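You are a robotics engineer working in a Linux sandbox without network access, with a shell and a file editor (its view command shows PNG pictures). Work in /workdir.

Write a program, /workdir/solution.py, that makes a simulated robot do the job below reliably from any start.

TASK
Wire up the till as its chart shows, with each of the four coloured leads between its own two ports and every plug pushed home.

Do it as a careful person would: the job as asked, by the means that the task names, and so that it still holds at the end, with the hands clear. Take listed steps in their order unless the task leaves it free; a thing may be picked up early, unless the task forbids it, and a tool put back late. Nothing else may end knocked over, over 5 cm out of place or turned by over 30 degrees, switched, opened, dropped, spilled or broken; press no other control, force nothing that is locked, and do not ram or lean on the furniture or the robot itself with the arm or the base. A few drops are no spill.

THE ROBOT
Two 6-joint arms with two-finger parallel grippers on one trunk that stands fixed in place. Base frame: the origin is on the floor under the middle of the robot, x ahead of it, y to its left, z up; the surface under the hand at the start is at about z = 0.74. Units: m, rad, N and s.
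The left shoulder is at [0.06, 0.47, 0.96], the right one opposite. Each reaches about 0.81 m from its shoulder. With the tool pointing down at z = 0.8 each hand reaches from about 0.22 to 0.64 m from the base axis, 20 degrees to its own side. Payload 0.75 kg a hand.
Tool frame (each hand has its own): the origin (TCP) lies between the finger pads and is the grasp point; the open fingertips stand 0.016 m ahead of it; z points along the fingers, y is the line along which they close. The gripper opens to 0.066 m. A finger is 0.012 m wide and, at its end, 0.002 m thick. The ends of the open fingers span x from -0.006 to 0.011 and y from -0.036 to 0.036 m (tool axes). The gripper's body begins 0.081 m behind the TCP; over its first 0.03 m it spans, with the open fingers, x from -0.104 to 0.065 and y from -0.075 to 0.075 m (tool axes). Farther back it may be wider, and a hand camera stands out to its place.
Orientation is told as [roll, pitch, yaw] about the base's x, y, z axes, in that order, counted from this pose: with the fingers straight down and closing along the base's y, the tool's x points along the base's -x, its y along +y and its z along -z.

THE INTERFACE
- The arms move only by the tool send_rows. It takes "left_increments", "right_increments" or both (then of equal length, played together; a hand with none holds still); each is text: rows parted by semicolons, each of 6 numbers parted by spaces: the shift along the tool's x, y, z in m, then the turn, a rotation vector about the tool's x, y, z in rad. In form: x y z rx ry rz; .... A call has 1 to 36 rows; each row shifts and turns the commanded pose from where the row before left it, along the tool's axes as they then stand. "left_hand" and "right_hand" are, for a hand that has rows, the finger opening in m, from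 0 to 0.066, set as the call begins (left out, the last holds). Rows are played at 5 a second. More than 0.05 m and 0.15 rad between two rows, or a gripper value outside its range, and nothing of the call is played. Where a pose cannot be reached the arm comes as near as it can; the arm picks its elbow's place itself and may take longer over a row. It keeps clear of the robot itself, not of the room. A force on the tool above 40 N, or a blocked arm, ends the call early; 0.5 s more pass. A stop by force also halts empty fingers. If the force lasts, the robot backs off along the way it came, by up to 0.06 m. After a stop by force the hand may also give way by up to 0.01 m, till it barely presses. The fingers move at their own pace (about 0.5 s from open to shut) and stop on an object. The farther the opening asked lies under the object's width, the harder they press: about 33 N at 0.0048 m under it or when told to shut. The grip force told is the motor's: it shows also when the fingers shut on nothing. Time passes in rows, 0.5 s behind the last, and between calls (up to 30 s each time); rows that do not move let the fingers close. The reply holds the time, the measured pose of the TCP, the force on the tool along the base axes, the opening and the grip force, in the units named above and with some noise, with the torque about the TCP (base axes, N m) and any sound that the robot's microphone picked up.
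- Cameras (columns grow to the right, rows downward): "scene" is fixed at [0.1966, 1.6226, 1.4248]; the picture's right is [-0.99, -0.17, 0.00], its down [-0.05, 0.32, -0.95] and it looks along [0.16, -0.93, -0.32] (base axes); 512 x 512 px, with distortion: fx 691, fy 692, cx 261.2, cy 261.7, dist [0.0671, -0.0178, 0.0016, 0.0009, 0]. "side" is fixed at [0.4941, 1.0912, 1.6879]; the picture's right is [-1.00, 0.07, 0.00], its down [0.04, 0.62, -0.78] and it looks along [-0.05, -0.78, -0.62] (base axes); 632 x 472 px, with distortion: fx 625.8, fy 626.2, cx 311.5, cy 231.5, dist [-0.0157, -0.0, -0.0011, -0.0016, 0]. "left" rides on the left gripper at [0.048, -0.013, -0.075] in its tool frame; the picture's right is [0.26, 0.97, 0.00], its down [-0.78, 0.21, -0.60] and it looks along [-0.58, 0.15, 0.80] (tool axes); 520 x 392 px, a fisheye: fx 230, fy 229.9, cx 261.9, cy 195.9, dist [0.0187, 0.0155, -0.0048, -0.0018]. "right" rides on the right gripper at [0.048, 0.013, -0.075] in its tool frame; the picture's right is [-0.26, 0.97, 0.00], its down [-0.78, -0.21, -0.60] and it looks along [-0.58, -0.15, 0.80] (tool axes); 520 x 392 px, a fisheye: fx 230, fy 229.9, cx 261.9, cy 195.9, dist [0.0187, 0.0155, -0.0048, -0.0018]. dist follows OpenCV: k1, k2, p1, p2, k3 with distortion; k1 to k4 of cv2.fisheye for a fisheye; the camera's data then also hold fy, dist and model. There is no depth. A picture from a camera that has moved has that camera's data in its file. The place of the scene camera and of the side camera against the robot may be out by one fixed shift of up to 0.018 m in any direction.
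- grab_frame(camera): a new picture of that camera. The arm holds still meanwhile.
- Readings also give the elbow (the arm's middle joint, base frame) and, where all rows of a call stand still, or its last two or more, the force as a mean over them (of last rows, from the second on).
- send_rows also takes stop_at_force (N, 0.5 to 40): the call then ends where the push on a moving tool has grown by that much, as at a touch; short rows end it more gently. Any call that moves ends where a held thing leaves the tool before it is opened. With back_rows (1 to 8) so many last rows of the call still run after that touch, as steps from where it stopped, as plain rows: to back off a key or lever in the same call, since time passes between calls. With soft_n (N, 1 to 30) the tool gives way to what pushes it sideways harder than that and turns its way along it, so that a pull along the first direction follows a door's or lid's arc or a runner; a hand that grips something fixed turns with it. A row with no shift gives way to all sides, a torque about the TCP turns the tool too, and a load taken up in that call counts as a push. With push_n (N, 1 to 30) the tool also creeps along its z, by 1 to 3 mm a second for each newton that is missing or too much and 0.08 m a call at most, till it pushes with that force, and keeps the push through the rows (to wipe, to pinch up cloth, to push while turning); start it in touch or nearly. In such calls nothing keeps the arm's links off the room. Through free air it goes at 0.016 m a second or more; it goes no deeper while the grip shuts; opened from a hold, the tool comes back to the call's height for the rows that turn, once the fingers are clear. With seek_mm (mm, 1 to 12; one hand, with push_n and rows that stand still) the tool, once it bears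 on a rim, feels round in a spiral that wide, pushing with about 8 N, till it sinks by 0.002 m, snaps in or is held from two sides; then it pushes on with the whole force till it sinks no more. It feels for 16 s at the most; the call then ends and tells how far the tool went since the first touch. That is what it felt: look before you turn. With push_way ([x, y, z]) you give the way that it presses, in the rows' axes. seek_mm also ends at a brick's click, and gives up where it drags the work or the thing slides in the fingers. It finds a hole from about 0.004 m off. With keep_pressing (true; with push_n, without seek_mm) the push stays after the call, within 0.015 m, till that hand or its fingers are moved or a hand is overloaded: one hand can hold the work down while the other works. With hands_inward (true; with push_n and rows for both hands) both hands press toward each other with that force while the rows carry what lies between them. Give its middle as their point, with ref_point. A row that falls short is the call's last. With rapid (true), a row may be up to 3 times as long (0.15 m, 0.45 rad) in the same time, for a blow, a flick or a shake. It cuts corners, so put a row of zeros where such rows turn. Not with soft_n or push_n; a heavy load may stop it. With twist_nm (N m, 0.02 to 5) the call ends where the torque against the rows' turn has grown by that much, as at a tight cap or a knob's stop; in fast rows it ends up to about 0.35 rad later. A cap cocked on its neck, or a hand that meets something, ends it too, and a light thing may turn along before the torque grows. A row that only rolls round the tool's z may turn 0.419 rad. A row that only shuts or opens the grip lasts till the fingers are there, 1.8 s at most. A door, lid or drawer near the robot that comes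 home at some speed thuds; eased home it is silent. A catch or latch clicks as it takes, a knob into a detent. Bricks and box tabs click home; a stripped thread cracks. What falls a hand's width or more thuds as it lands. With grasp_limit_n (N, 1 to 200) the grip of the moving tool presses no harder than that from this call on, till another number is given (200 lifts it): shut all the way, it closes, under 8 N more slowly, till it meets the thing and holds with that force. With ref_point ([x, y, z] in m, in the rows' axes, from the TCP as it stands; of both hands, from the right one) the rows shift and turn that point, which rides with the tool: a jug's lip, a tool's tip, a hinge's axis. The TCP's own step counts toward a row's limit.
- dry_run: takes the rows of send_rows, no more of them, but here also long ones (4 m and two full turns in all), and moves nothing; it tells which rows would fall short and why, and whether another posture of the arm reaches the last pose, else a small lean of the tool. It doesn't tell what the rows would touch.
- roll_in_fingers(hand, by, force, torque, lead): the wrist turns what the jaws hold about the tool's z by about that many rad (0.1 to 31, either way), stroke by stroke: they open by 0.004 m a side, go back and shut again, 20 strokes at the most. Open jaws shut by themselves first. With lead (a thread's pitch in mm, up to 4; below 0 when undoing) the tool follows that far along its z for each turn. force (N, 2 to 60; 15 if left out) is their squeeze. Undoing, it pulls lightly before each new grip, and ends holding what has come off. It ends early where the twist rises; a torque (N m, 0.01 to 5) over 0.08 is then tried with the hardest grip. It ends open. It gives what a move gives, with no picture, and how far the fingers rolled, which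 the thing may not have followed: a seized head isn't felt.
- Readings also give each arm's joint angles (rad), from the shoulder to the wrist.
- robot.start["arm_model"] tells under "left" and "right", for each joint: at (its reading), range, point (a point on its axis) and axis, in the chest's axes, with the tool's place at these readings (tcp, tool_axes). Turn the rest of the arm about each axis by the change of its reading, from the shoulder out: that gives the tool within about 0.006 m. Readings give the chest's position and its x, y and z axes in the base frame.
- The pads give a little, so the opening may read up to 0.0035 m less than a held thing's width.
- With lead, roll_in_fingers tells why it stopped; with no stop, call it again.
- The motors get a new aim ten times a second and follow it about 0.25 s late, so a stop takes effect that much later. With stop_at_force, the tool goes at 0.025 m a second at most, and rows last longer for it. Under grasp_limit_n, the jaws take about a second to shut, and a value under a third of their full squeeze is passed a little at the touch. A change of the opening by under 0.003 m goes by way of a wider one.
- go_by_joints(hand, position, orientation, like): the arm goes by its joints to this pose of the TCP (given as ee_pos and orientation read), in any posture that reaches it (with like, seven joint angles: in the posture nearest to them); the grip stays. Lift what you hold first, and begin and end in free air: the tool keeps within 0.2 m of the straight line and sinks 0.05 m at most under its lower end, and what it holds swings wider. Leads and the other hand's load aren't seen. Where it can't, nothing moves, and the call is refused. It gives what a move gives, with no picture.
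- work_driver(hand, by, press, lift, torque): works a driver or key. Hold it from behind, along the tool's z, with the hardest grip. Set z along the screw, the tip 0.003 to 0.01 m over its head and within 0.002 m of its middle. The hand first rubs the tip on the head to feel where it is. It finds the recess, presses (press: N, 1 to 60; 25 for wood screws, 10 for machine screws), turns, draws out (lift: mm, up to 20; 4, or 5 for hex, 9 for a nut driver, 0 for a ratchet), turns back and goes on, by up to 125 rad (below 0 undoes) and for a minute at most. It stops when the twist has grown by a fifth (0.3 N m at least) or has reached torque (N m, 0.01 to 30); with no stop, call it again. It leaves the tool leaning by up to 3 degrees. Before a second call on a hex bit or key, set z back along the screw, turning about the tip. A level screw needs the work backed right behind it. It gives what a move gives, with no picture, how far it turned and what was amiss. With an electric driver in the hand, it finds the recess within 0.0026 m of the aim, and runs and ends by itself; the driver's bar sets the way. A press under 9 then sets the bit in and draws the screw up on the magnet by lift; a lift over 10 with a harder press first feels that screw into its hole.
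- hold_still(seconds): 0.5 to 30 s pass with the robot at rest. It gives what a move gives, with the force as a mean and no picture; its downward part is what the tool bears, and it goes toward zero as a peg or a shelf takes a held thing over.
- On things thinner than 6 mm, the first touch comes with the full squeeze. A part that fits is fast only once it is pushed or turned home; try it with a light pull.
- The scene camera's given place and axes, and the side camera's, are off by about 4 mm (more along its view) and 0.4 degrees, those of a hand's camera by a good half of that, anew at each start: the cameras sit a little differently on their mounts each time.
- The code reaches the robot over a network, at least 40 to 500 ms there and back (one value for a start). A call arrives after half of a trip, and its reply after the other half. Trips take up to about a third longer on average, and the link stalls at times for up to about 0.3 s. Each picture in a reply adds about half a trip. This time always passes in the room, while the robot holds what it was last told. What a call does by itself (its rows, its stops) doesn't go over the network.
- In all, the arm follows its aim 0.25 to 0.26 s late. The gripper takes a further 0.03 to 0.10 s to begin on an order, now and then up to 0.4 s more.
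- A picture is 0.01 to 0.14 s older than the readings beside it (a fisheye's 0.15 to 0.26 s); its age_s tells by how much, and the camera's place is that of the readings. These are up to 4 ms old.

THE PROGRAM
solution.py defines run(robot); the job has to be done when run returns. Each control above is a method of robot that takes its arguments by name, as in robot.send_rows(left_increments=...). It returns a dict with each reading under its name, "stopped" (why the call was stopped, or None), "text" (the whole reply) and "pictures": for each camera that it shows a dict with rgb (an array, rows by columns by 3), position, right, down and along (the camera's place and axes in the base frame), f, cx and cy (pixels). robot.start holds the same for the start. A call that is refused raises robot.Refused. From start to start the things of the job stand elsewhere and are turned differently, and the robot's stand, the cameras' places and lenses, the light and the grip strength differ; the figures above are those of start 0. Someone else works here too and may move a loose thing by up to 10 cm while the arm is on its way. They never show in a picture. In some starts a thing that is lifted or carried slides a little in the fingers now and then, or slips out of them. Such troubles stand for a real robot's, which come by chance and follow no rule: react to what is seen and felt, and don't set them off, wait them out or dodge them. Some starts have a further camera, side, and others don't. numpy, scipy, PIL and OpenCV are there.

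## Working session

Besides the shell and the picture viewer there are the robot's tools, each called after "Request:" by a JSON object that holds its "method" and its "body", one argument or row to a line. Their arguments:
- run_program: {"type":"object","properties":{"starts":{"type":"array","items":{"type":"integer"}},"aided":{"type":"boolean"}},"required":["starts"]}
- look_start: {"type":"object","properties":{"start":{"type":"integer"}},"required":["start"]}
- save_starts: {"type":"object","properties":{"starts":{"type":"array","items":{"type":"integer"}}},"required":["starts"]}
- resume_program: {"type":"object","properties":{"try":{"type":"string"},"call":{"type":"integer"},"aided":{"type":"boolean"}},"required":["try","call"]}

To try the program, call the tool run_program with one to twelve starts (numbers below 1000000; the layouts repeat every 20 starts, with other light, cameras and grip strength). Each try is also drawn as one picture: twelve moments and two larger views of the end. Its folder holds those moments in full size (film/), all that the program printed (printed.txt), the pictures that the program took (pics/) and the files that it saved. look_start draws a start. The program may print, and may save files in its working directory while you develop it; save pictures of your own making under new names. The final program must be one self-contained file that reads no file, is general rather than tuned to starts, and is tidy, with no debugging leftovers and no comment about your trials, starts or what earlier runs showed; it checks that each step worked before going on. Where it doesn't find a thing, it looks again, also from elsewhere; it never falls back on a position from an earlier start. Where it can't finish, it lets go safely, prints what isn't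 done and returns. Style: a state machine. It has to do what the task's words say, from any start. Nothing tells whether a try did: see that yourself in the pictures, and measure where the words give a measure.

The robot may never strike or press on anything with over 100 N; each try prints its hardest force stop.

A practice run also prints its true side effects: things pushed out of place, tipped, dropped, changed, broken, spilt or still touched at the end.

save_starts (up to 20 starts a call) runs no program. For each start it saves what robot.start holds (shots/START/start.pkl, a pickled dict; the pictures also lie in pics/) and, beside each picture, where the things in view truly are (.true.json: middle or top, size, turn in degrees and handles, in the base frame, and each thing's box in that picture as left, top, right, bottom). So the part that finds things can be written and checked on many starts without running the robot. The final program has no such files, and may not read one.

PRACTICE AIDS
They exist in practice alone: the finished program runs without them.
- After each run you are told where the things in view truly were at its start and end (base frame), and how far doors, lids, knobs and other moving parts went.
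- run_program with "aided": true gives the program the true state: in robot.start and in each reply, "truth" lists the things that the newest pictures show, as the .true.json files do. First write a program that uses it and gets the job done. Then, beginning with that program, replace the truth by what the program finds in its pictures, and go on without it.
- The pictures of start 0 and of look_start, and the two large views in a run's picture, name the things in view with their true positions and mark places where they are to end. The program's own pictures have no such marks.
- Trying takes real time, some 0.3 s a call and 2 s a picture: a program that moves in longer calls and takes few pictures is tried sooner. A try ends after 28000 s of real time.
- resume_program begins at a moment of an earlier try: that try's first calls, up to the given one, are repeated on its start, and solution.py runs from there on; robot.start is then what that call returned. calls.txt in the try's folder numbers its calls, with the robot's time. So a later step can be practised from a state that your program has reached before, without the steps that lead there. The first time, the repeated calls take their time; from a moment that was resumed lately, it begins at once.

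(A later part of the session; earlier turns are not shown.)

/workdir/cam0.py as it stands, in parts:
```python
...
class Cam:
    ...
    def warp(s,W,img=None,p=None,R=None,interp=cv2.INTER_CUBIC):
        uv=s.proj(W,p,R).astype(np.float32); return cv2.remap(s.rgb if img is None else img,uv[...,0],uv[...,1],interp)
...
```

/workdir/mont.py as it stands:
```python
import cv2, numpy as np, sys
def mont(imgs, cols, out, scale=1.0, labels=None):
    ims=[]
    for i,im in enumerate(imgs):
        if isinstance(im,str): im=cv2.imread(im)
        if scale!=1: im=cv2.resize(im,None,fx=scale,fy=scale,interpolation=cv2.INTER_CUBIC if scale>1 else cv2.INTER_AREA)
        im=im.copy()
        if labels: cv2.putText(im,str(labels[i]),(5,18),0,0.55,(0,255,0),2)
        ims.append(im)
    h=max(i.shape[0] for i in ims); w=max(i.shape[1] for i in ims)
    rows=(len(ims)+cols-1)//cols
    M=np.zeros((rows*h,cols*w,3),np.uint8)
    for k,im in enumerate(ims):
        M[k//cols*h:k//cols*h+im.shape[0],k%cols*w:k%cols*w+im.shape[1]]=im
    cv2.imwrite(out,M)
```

View /workdir/v/a.png

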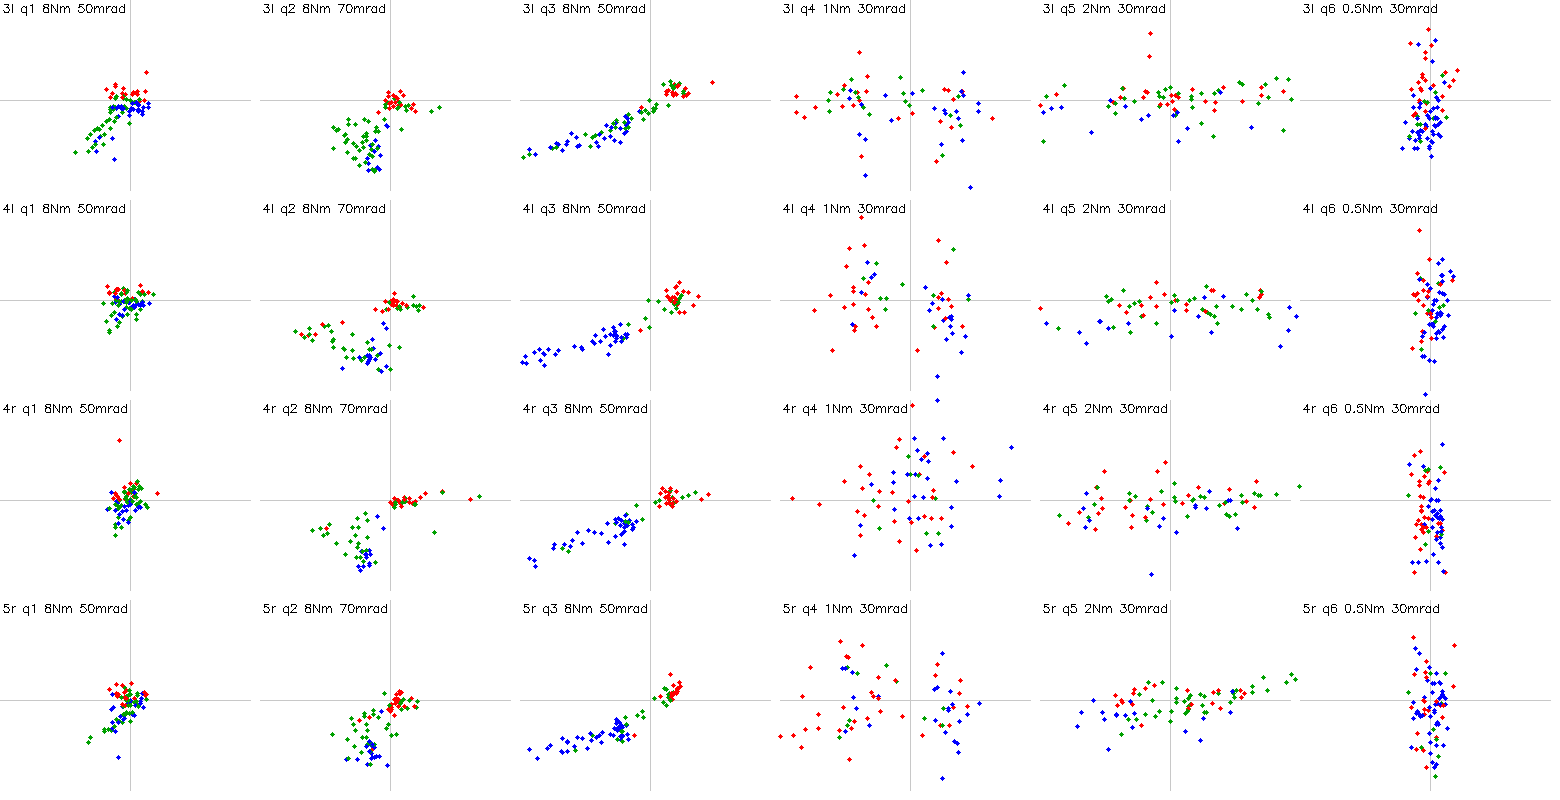

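```bash
cd /workdir && cat > an4.py <<'EOF'
import pickle,numpy as np
from scipy.optimize import least_squares
np.set_printoptions(precision=1,suppress=True,linewidth=200)
D=pickle.load(open('lag.pkl','rb'))
for j in range(6):
    for key in [(3,'left'),(3,'right'),(4,'left'),(4,'right'),(5,'left'),(5,'right')]:
        R=D[key]; dq=R[:,18+j]; lag=R[:,6+j]*1000; tau=R[:,12+j]; big=np.abs(R[:,18:21]).max(1)>0.15
        thr=[.003,.003,.003,.008,.004,.008][j]; o=''
        for sg in(1,-1):
            m=(dq*sg>thr)&~big; free=m&(np.abs(R[:,33])<8)
            o+=' | n%3d lag %5.1f sd %4.1f tau %5.2f sd %.2f'%(free.sum(),np.median(lag[free]),1.48*np.median(np.abs(lag[free]-np.median(lag[free]))),np.median(tau[free]),np.std(tau[free]))
        m=(np.abs(dq)>thr*.6)&~big; A=np.c_[dq>0,dq<0,tau][m]; r=least_squares(lambda c:A@c-lag[m],np.zeros(3),loss='soft_l1')
        if j<3 or key[0]==4: print('q%d'%(j+1),key[0],key[1][0],o,'| K %.0f'%(1000/r.x[2]))
R=D[4,'left']; 
for r in R[14:44]: print('lag',r[6:12]*1000,'dq',r[18:24]*1000,'tau',r[12:17],'F',r[33:36])
EOF
python an4.py
```

```text
q1 3 l  | n 14 lag   3.1 sd  1.8 tau -0.07 sd 0.68 | n 21 lag  -4.2 sd  1.3 tau  0.13 sd 0.65 | K 237
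q1 3 r  | n 12 lag   0.7 sd  3.2 tau -0.28 sd 0.42 | n 18 lag  -5.8 sd  4.6 tau -0.16 sd 0.45 | K 181
q1 4 l  | n  9 lag   4.0 sd  2.0 tau -0.78 sd 0.38 | n 16 lag  -1.9 sd  1.2 tau  0.25 sd 0.58 | K 16556
q1 4 r  | n  9 lag   1.9 sd  2.1 tau -0.31 sd 0.45 | n 14 lag  -3.5 sd  2.0 tau -0.04 sd 0.61 | K 448
q1 5 l  | n  8 lag   5.7 sd  3.4 tau -0.01 sd 0.78 | n 11 lag  -1.1 sd  0.5 tau  0.33 sd 0.50 | K 412
q1 5 r  | n 14 lag   2.5 sd  2.2 tau -0.31 sd 0.46 | n 13 lag  -1.8 sd  2.9 tau  0.26 sd 0.55 | K 177
q2 3 l  | n 14 lag  -3.5 sd  4.0 tau  0.59 sd 0.61 | n  7 lag -44.7 sd  6.8 tau -0.77 sd 0.30 | K 564
q2 3 r  | n 11 lag  -0.3 sd  1.6 tau  0.40 sd 0.22 | n 11 lag -38.3 sd  4.4 tau -0.87 sd 0.35 | K 238
q2 4 l  | n 13 lag  -3.7 sd  2.8 tau  0.23 sd 0.69 | n 12 lag -41.2 sd  4.4 tau -1.22 sd 0.67 | K 301
q2 4 r  | n 14 lag  -0.8 sd  2.3 tau  0.66 sd 1.29 | n 10 lag -44.9 sd  4.6 tau -1.56 sd 0.24 | K 336
q2 5 l  | n 13 lag  -4.0 sd  6.2 tau  0.32 sd 0.86 | n  6 lag -47.9 sd  6.1 tau -1.21 sd 0.57 | K 270
q2 5 r  | n 15 lag  -4.6 sd  5.5 tau  0.42 sd 0.58 | n 12 lag -39.9 sd  3.4 tau -1.15 sd 0.52 | K 197
q3 3 l  | n 14 lag   3.0 sd  1.7 tau  1.72 sd 0.95 | n 12 lag -14.2 sd  4.5 tau -1.68 sd 0.70 | K 367
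q3 3 r  | n 15 lag   2.9 sd  3.9 tau  1.46 sd 0.26 | n 16 lag -12.1 sd  2.7 tau -1.69 sd 0.56 | K 335
q3 4 l  | n 16 lag   1.3 sd  4.0 tau  1.67 sd 0.77 | n 21 lag -18.0 sd  3.0 tau -2.16 sd 0.72 | K 472
q3 4 r  | n 16 lag   1.2 sd  3.2 tau  1.22 sd 0.79 | n 17 lag -13.0 sd  3.9 tau -1.68 sd 0.62 | K 323
q3 5 l  | n 12 lag   5.1 sd  5.7 tau  1.59 sd 1.29 | n 17 lag -11.3 sd  9.5 tau -1.96 sd 0.85 | K 304
q3 5 r  | n 14 lag   3.5 sd  2.8 tau  1.58 sd 0.69 | n 18 lag -15.0 sd  3.7 tau -1.92 sd 0.55 | K 381
q4 4 l  | n 18 lag  -0.6 sd 11.7 tau -0.36 sd 0.39 | n 12 lag  -2.1 sd  9.7 tau  0.19 sd 0.28 | K 101
q4 4 r  | n 17 lag  -3.4 sd  4.8 tau -0.01 sd 0.24 | n 15 lag   1.1 sd 10.6 tau  0.04 sd 0.32 | K 158
q5 4 l  | n 12 lag   0.8 sd  3.3 tau -0.26 sd 1.18 | n 10 lag  -6.5 sd  3.6 tau -0.46 sd 1.28 | K 732
q5 4 r  | n 14 lag  -1.1 sd  1.8 tau -0.20 sd 0.81 | n 11 lag  -2.3 sd  3.1 tau  0.39 sd 0.83 | K 658
q6 4 l  | n 14 lag   2.0 sd  5.8 tau -0.02 sd 0.03 | n 21 lag  -3.1 sd 10.4 tau  0.02 sd 0.03 | K 9
q6 4 r  | n 15 lag   0.9 sd 11.5 tau -0.03 sd 0.02 | n 19 lag  -1.9 sd  5.9 tau  0.03 sd 0.03 | K -15
lag [-10.  -24.2 -26.6 -16.2  -3.4  -5.4] dq [ -2.6   3.1 -10.9  13.9  -2.6 -14.4] tau [ 0.4 -5.4 -6.5 -1.5  2.6] F [-11.3  12.   -4.7]
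lag [-13.5 -24.8 -24.9 -18.7   3.   -7.5] dq [ -0.9   7.  -14.4   7.6  -8.   -8. ] tau [-0.8 -5.  -6.8 -1.8  2.8] F [-14.6  12.4  -3.4]
lag [-16.1 -20.3 -31.6 -22.4   3.2  -6.8] dq [ -1.8   2.   -6.3   8.7  -1.9 -10.9] tau [-1.3 -4.9 -7.6 -2.   3.4] F [-18.2  14.7  -2.1]
lag [  5.3 -49.7   3.8  -4.8  -2.5   2.7] dq [ 10.8 -10.8  33.7 -45.1  11.9  45.8] tau [-0.8 -0.5  2.4  0.3 -2. ] F [ 7.9 -9.5 -4.2]
lag [  3.6 -48.4  -2.4  -8.1  -8.5   5. ] dq [ 1.7 -2.6  8.3  3.3 -2.  -1.5] tau [-1.  -0.7  1.7  0.2 -1.7] F [ 5.5 -7.1 -3.9]
lag [ -1.  -42.2 -13.6  -3.   -8.3  -3. ] dq [-0.  -0.2 -0.7 -0.6 -1.4 -1.7] tau [-0.6 -1.8 -0.  -0.2 -0.9] F [ 2.2 -3.3 -4.3]
lag [ -1.3 -35.4 -17.2  -2.3  -7.   -0.3] dq [ -4.3  -0.7  -8.5   4.   -2.5 -12.6] tau [-0.  -2.3 -2.4 -0.5  0.7] F [-3.9  4.1 -2.6]
lag [ -4.9 -28.9 -23.4 -11.4  -4.9  -0.3] dq [-0.9 -0.3 -6.  13.8 -3.4 -9.9] tau [ 0.7 -3.5 -4.6 -1.   1.9] F [-8.1  9.6 -2.7]
lag [-10.7 -21.9 -27.1 -14.   -4.   -3.7] dq [ 1.3 -0.7 -8.8  7.5 -2.4 -6.5] tau [-1.5 -3.6 -5.8 -1.6  2.4] F [-14.6  11.1  -1.6]
lag [-15.3 -17.7 -26.3 -24.4   3.2  -1.2] dq [  0.2   2.2 -13.6  15.3  -8.9 -12.5] tau [-1.2 -3.8 -7.1 -1.9  3.4] F [-18.6  15.4  -0.3]
lag [  3.3  -7.2  -6.4 -10.9  -1.6   4.6] dq [  3.3   1.1  36.8 -37.9  19.5  44.2] tau [-0.3  1.7  2.1  0.4 -0.8] F [ 3.6 -4.4  1.6]
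lag [  3.7 -47.9 -17.6  -7.5  -5.1   4.7] dq [ 2.  -3.1 -3.1 -5.7 -6.9  3.3] tau [ 0.5 -2.9 -2.2 -0.4  0.4] F [-1.3  2.8 -4.3]
lag [ -0.6 -41.3 -18.1  -8.1  -3.7   3.6] dq [ -0.3  -0.5 -11.5   5.3  -2.5  -8.7] tau [ 0.4 -2.2 -2.1 -0.4  0.6] F [-2.3  3.4 -2.9]
lag [ -3.8 -33.4 -23.9 -11.4  -5.3   2.1] dq [-1.4 -1.6 -6.5  8.1  0.3 -8.4] tau [-0.2 -3.5 -4.2 -1.   1.5] F [-7.9  7.4 -3.2]
lag [ -7.4 -26.2 -32.6 -19.2  -2.6   1.7] dq [-0.9 -0.9 -3.7 12.6 -4.  -9.6] tau [ 0.4 -5.2 -6.5 -1.5  2.6] F [-11.3  12.1  -4.5]
lag [-11.2 -21.7 -32.8 -30.    3.7   0.8] dq [ -0.7   1.9 -12.6  15.7  -7.8  -9.1] tau [-0.7 -5.8 -8.6 -2.2  3.8] F [-18.9  17.1  -3.4]
lag [ 0.5 -4.3 -6.3  0.1 -3.7 -1.7] dq [  4.7   1.5  34.7 -49.4  21.8  40.6] tau [-0.8  1.6  1.8  0.3 -0.7] F [ 1.9 -4.   1.8]
lag [-1.3 -4.1 -6.2  0.7 -7.1 -4.1] dq [-3.7  0.5 -0.1  6.8 -3.8 -3.9] tau [-0.9  1.4  1.3  0.2 -0.6] F [ 0.5 -2.3  1.6]
lag [-1.  -4.9 -5.  -2.4 -5.  -1.7] dq [-0.3  0.9 -1.3  3.1 -2.  -2.5] tau [-0.4  1.1  0.9  0.2 -0.4] F [ 0.6 -1.   1.3]
lag [-0.2 -5.  -1.4  0.  -0.6 -2.1] dq [ 0.2  5.   1.4 -0.   0.6  2.1] tau [-0.3  2.   1.8  0.5 -0.5] F [ 1.7 -2.5  2.7]
lag [-0.1 -4.1 -4.3  1.5 -2.1 -4.1] dq [-0.1 -0.9  2.9 -1.4  1.5  1.9] tau [-0.8  1.8  1.6  0.2 -0.6] F [ 1.  -3.   2.2]
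lag [  4.  -46.5  -3.   -2.   -6.1   1.1] dq [  39.9 -106.    90.2    3.4  -29.4   27.4] tau [-1.2 -0.2  2.7  0.3 -2.3] F [ 6.9 -9.7 -3.4]
lag [  3.2 -43.4   0.3 -10.   -7.1  -0.2] dq [ 177.7  -88.8  218.1 -398.3  -89.7  312.9] tau [-1.3 -1.3  1.7  0.3 -1.9] F [ 4.4 -8.7 -4.6]
lag [  1.6 -16.7   4.8  -5.3  -4.6   1.5] dq [ -681.9 -1281.2  1316.4 -1014.7   339.7   513.5] tau [-1.  -0.4  1.   0.3 -0.4] F [ 4.  -4.5 -1.1]
lag [  7.4   4.5 -20.6  15.3   0.7 -11.6] dq [ 318.9  764.4 -438.   349.   -74.8   22.5] tau [ 0.7  0.2 -1.7 -0.5  0.5] F [-4.7  4.2  1.8]
lag [ -2.8   0.7 -20.9  24.9   2.7 -28.4] dq [-141.   141.8 -143.   281.8  242.2 -209.5] tau [ 0.6  0.2 -2.1 -0.4  0.6] F [-5.7  4.2  2.9]
lag [  0.5  -0.9 -18.5  11.1 -11.  -14.7] dq [ -20.1  121.7  -42.4 -228.9  -24.7  233.2] tau [ 0.3  0.4 -1.5 -0.3  0. ] F [-4.4  2.9  3.2]
lag [  5.9 -34.3  -2.2  11.3  -9.9  -9.8] dq [ -0.3 -13.5  -0.8  11.8  -2.2 -16.8] tau [-0.4 -1.   1.5  0.3 -0.6] F [ 5.7 -3.5 -5. ]
lag [  0.9  -2.2 -17.2   7.7  -3.1 -12.5] dq [   5.8   86.4   -7.9 -131.8  -25.9  152.2] tau [ 0.1  0.8 -1.4 -0.3  0.1] F [-4.7  2.6  4.4]
lag [  1.2 -34.4  -0.9  15.3  -1.5 -11.6] dq [-5.5 -2.5 -0.3  1.4  7.2 -8.6] tau [-0.8 -1.2  1.4  0.3 -0.4] F [ 4.7 -4.2 -6. ]
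```

```bash
cd /workdir && cat > an5.py <<'EOF'
import pickle,numpy as np
from mont import *
ims=[];lab=[]
for s in (3,4,5):
    L=pickle.load(open(f'runs/009_start{s}/log.pkl','rb'))
    for k,kw,rep,cmd in L:
        if k=='pic' and kw['tag'][0] in('shut','near'):
            im=rep['pictures'][kw['cam']]['rgb'][...,::-1]; x=215 if kw['cam']=='left' else 205
            ims.append(cv2.resize(np.ascontiguousarray(im[100:200,x:x+100]),None,fx=2,fy=2,interpolation=cv2.INTER_CUBIC)); lab.append(f"{s}{kw['cam'][0]} {kw['tag'][0]}")
mont(ims,8,'v/a.png',1,lab)
EOF
python an5.py
```

```text
(no output)
```

View /workdir/v/a.png

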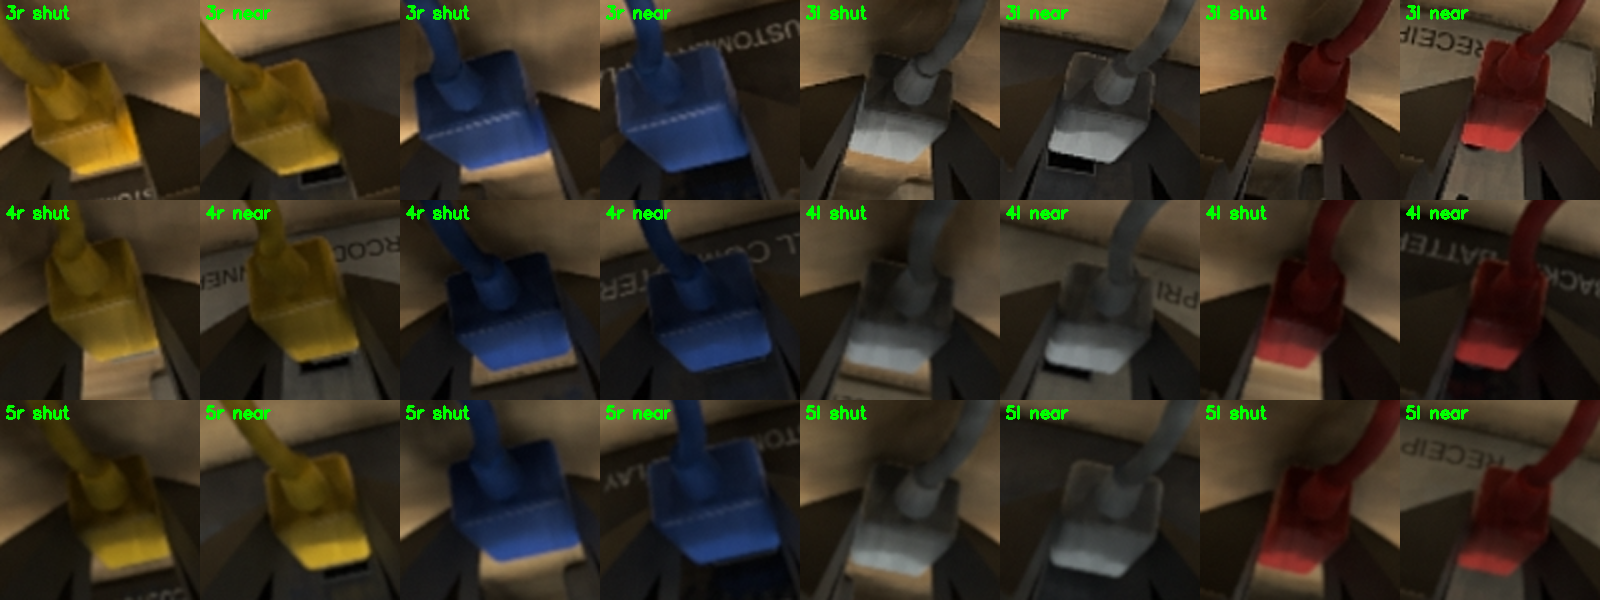

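```bash
cd /workdir && cat > an6.py <<'EOF'
import pickle,numpy as np,cv2
np.set_printoptions(precision=2,suppress=True,linewidth=200)
# chroma scatter of hand pictures, normalised by the wood
tiles=[]
for s in (3,4,5):
    L=pickle.load(open(f'runs/009_start{s}/log.pkl','rb'))
    P=[rep['pictures'][kw['cam']]['rgb'] for k,kw,rep,cmd in L if k=='pic' and kw['tag'][0] in('pre','near','shut')]
    for grp in (P[:6],P[6:]):
        t=np.full((300,400,3),255,np.uint8)
        for im in grp:
            a=cv2.GaussianBlur(im,(0,0),1)[20:200,150:370].reshape(-1,3).astype(float); a=a[a.max(1)>25]; S=a.sum(1)+12
            u=(a[:,0]-a[:,2])/S; v=(2*a[:,1]-a[:,0]-a[:,2])/S
            X=np.clip((200+u*300).astype(int),0,399);Y=np.clip((130-v*300).astype(int),0,299); t[Y,X]=a[:,::-1]
        for g in np.arange(-.6,.61,.2): cv2.line(t,(int(200+g*300),0),(int(200+g*300),299),(220,220,220)); cv2.line(t,(0,int(130-g*300)),(399,int(130-g*300)),(220,220,220))
        cv2.drawMarker(t,(200,130),(0,255,0)); tiles.append(t)
from mont import *
mont(tiles,3,'v/a.png')
for s in range(20):
    st=pickle.load(open(f'shots/{s}/start.pkl','rb')); o=''
    for h in('left','right'):
        a=st['pictures'][h]['rgb'][40:120,180:340].reshape(-1,3).astype(float); S=a.sum(1)+12; u=(a[:,0]-a[:,2])/S; v=(2*a[:,1]-a[:,0]-a[:,2])/S; m=u>0.08
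        o+=' %s u %.2f v %.2f S %3.0f'%(h[0],np.median(u[m]),np.median(v[m]),np.median(S[m]))
    print(s,o,end=' |' if s%2==0 else '\n')
EOF
python an6.py
```

```text
0  l u 0.19 v 0.00 S 348 r u 0.18 v 0.01 S 411 |1  l u 0.18 v 0.04 S 442 r u 0.19 v 0.04 S 468
2  l u 0.17 v 0.02 S 378 r u 0.16 v 0.03 S 417 |3  l u 0.14 v 0.04 S 535 r u 0.16 v 0.04 S 569
4  l u 0.15 v 0.02 S 420 r u 0.16 v 0.02 S 404 |5  l u 0.15 v 0.04 S 451 r u 0.16 v 0.04 S 443
6  l u 0.17 v 0.03 S 510 r u 0.16 v 0.04 S 557 |7  l u 0.16 v 0.03 S 475 r u 0.14 v 0.05 S 532
8  l u 0.16 v 0.01 S 392 r u 0.16 v 0.01 S 357 |9  l u 0.15 v 0.03 S 462 r u 0.13 v 0.05 S 536
10  l u 0.17 v 0.04 S 408 r u 0.17 v 0.03 S 430 |11  l u 0.20 v 0.03 S 366 r u 0.18 v 0.03 S 378
12  l u 0.14 v 0.05 S 643 r u 0.15 v 0.04 S 549 |13  l u 0.13 v 0.03 S 428 r u 0.13 v 0.03 S 386
14  l u 0.17 v 0.02 S 558 r u 0.15 v 0.04 S 605 |15  l u 0.12 v 0.05 S 555 r u 0.14 v 0.05 S 486
16  l u 0.17 v 0.03 S 426 r u 0.17 v 0.03 S 408 |17  l u 0.15 v 0.03 S 568 r u 0.15 v 0.03 S 496
18  l u 0.28 v -0.04 S 389 r u 0.19 v 0.02 S 384 |19  l u 0.14 v 0.05 S 461 r u 0.17 v 0.04 S 507
```

View /workdir/v/a.png

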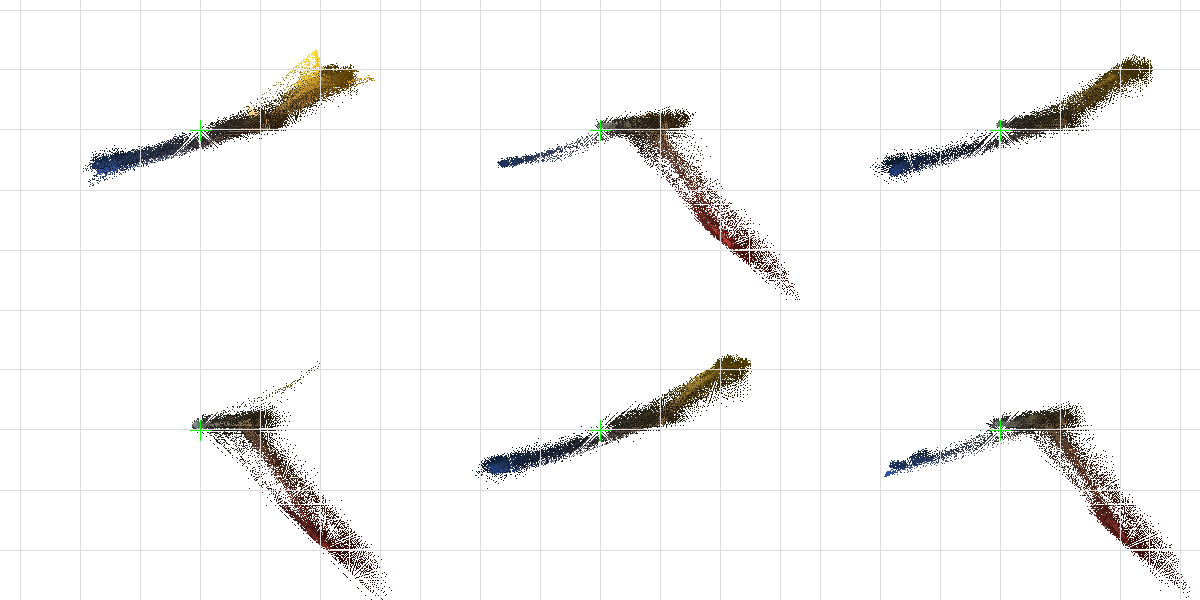

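```bash
cd /workdir && grep -h "stopped in row" runs/009_start2/printed.txt | head -1 | cut -c1-600; grep -h "out of reach" runs/009_start2/printed.txt | head -1; python - <<'EOF'
import pickle,numpy as np,cv2,json,glob
from cam0 import *; from mont import *
ims=[]
for s in (0,2,4):
    st=pickle.load(open(f'shots/{s}/start.pkl','rb'))
    T={}
    for f in glob.glob(f'shots/{s}/pics/*.true.json'):
        for t in json.load(open(f))['things']: T[t['name']]=t
    c0=np.array(T['till computer']['centre'])
    for cam in ('scene','side','left','right'):
        if cam not in st['pictures']: ims.append(np.zeros((160,380,3),np.uint8)); continue
        c=Cam(st['pictures'][cam]); X,Y=np.meshgrid(np.arange(.08,-.08,-.001),np.arange(.19,-.19,-.001),indexing='ij')
        im=np.ascontiguousarray(c.warp(np.stack([X+c0[0],Y+c0[1],0*X+.847],-1))[...,::-1])
        for g in range(40,380,50): cv2.line(im,(g,0),(g,8),(0,255,0))
        for g in range(30,160,50): cv2.line(im,(0,g),(8,g),(0,255,0))
        ims.append(im)
mont(ims,4,'v/a.png')
print(st['text'][:1500]); print(st['arm_model']['left']['range'])
EOF
```

```text
    ['stopped in row 1 (right hand): the force on the tool passed its limit at 40 N (the readings are from after the stop); the commanded pose is now the measured one']
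    ['right hand out of reach, approached as far as the arm can: row 1 (row 1: the arm is stretched; short by 0.004 m and 0.0 rad)']
time_s: 0.0
left_ee_pos: [0.2848, 0.0554, 1.0725]
left_orientation: [0.014, 0.007, 0.0]
left_wrist_force: [0.2, -0.4, 0.4]
left_moment: [0.0, 0.02, -0.03]
left_opening: 0.066
left_grip_force: 0.0
left_joint angles: [1.073, 0.443, 0.0, 0.902, 0.0, 1.81, 1.072]
left_elbow: [0.1463, 0.3098, 1.2057]
right_ee_pos: [0.3527, -0.225, 1.0842]
right_orientation: [-0.003, 0.007, 0.002]
right_wrist_force: [-0.1, -0.5, 0.6]
right_moment: [-0.04, 0.0, 0.0]
right_opening: 0.0658
right_grip_force: 0.0
right_joint angles: [0.696, 0.086, 0.0, 1.386, 0.002, 1.679, 0.693]
right_elbow: [0.1274, -0.4159, 1.2561]
chest position: [0.0, 0.0, 0.9602]
chest axes: [[1.0, 0.0004, 0.0], [-0.0004, 1.0, 0.0], [0.0, 0.0, 1.0]]
[[-3.05433, 3.05433], [-1.81514, 1.22173], [0.0, 0.0], [0.03491, 3.10669], [-3.05433, 3.05433], [-1.8326, 2.19911], [-3.05433, 3.05433]]
```

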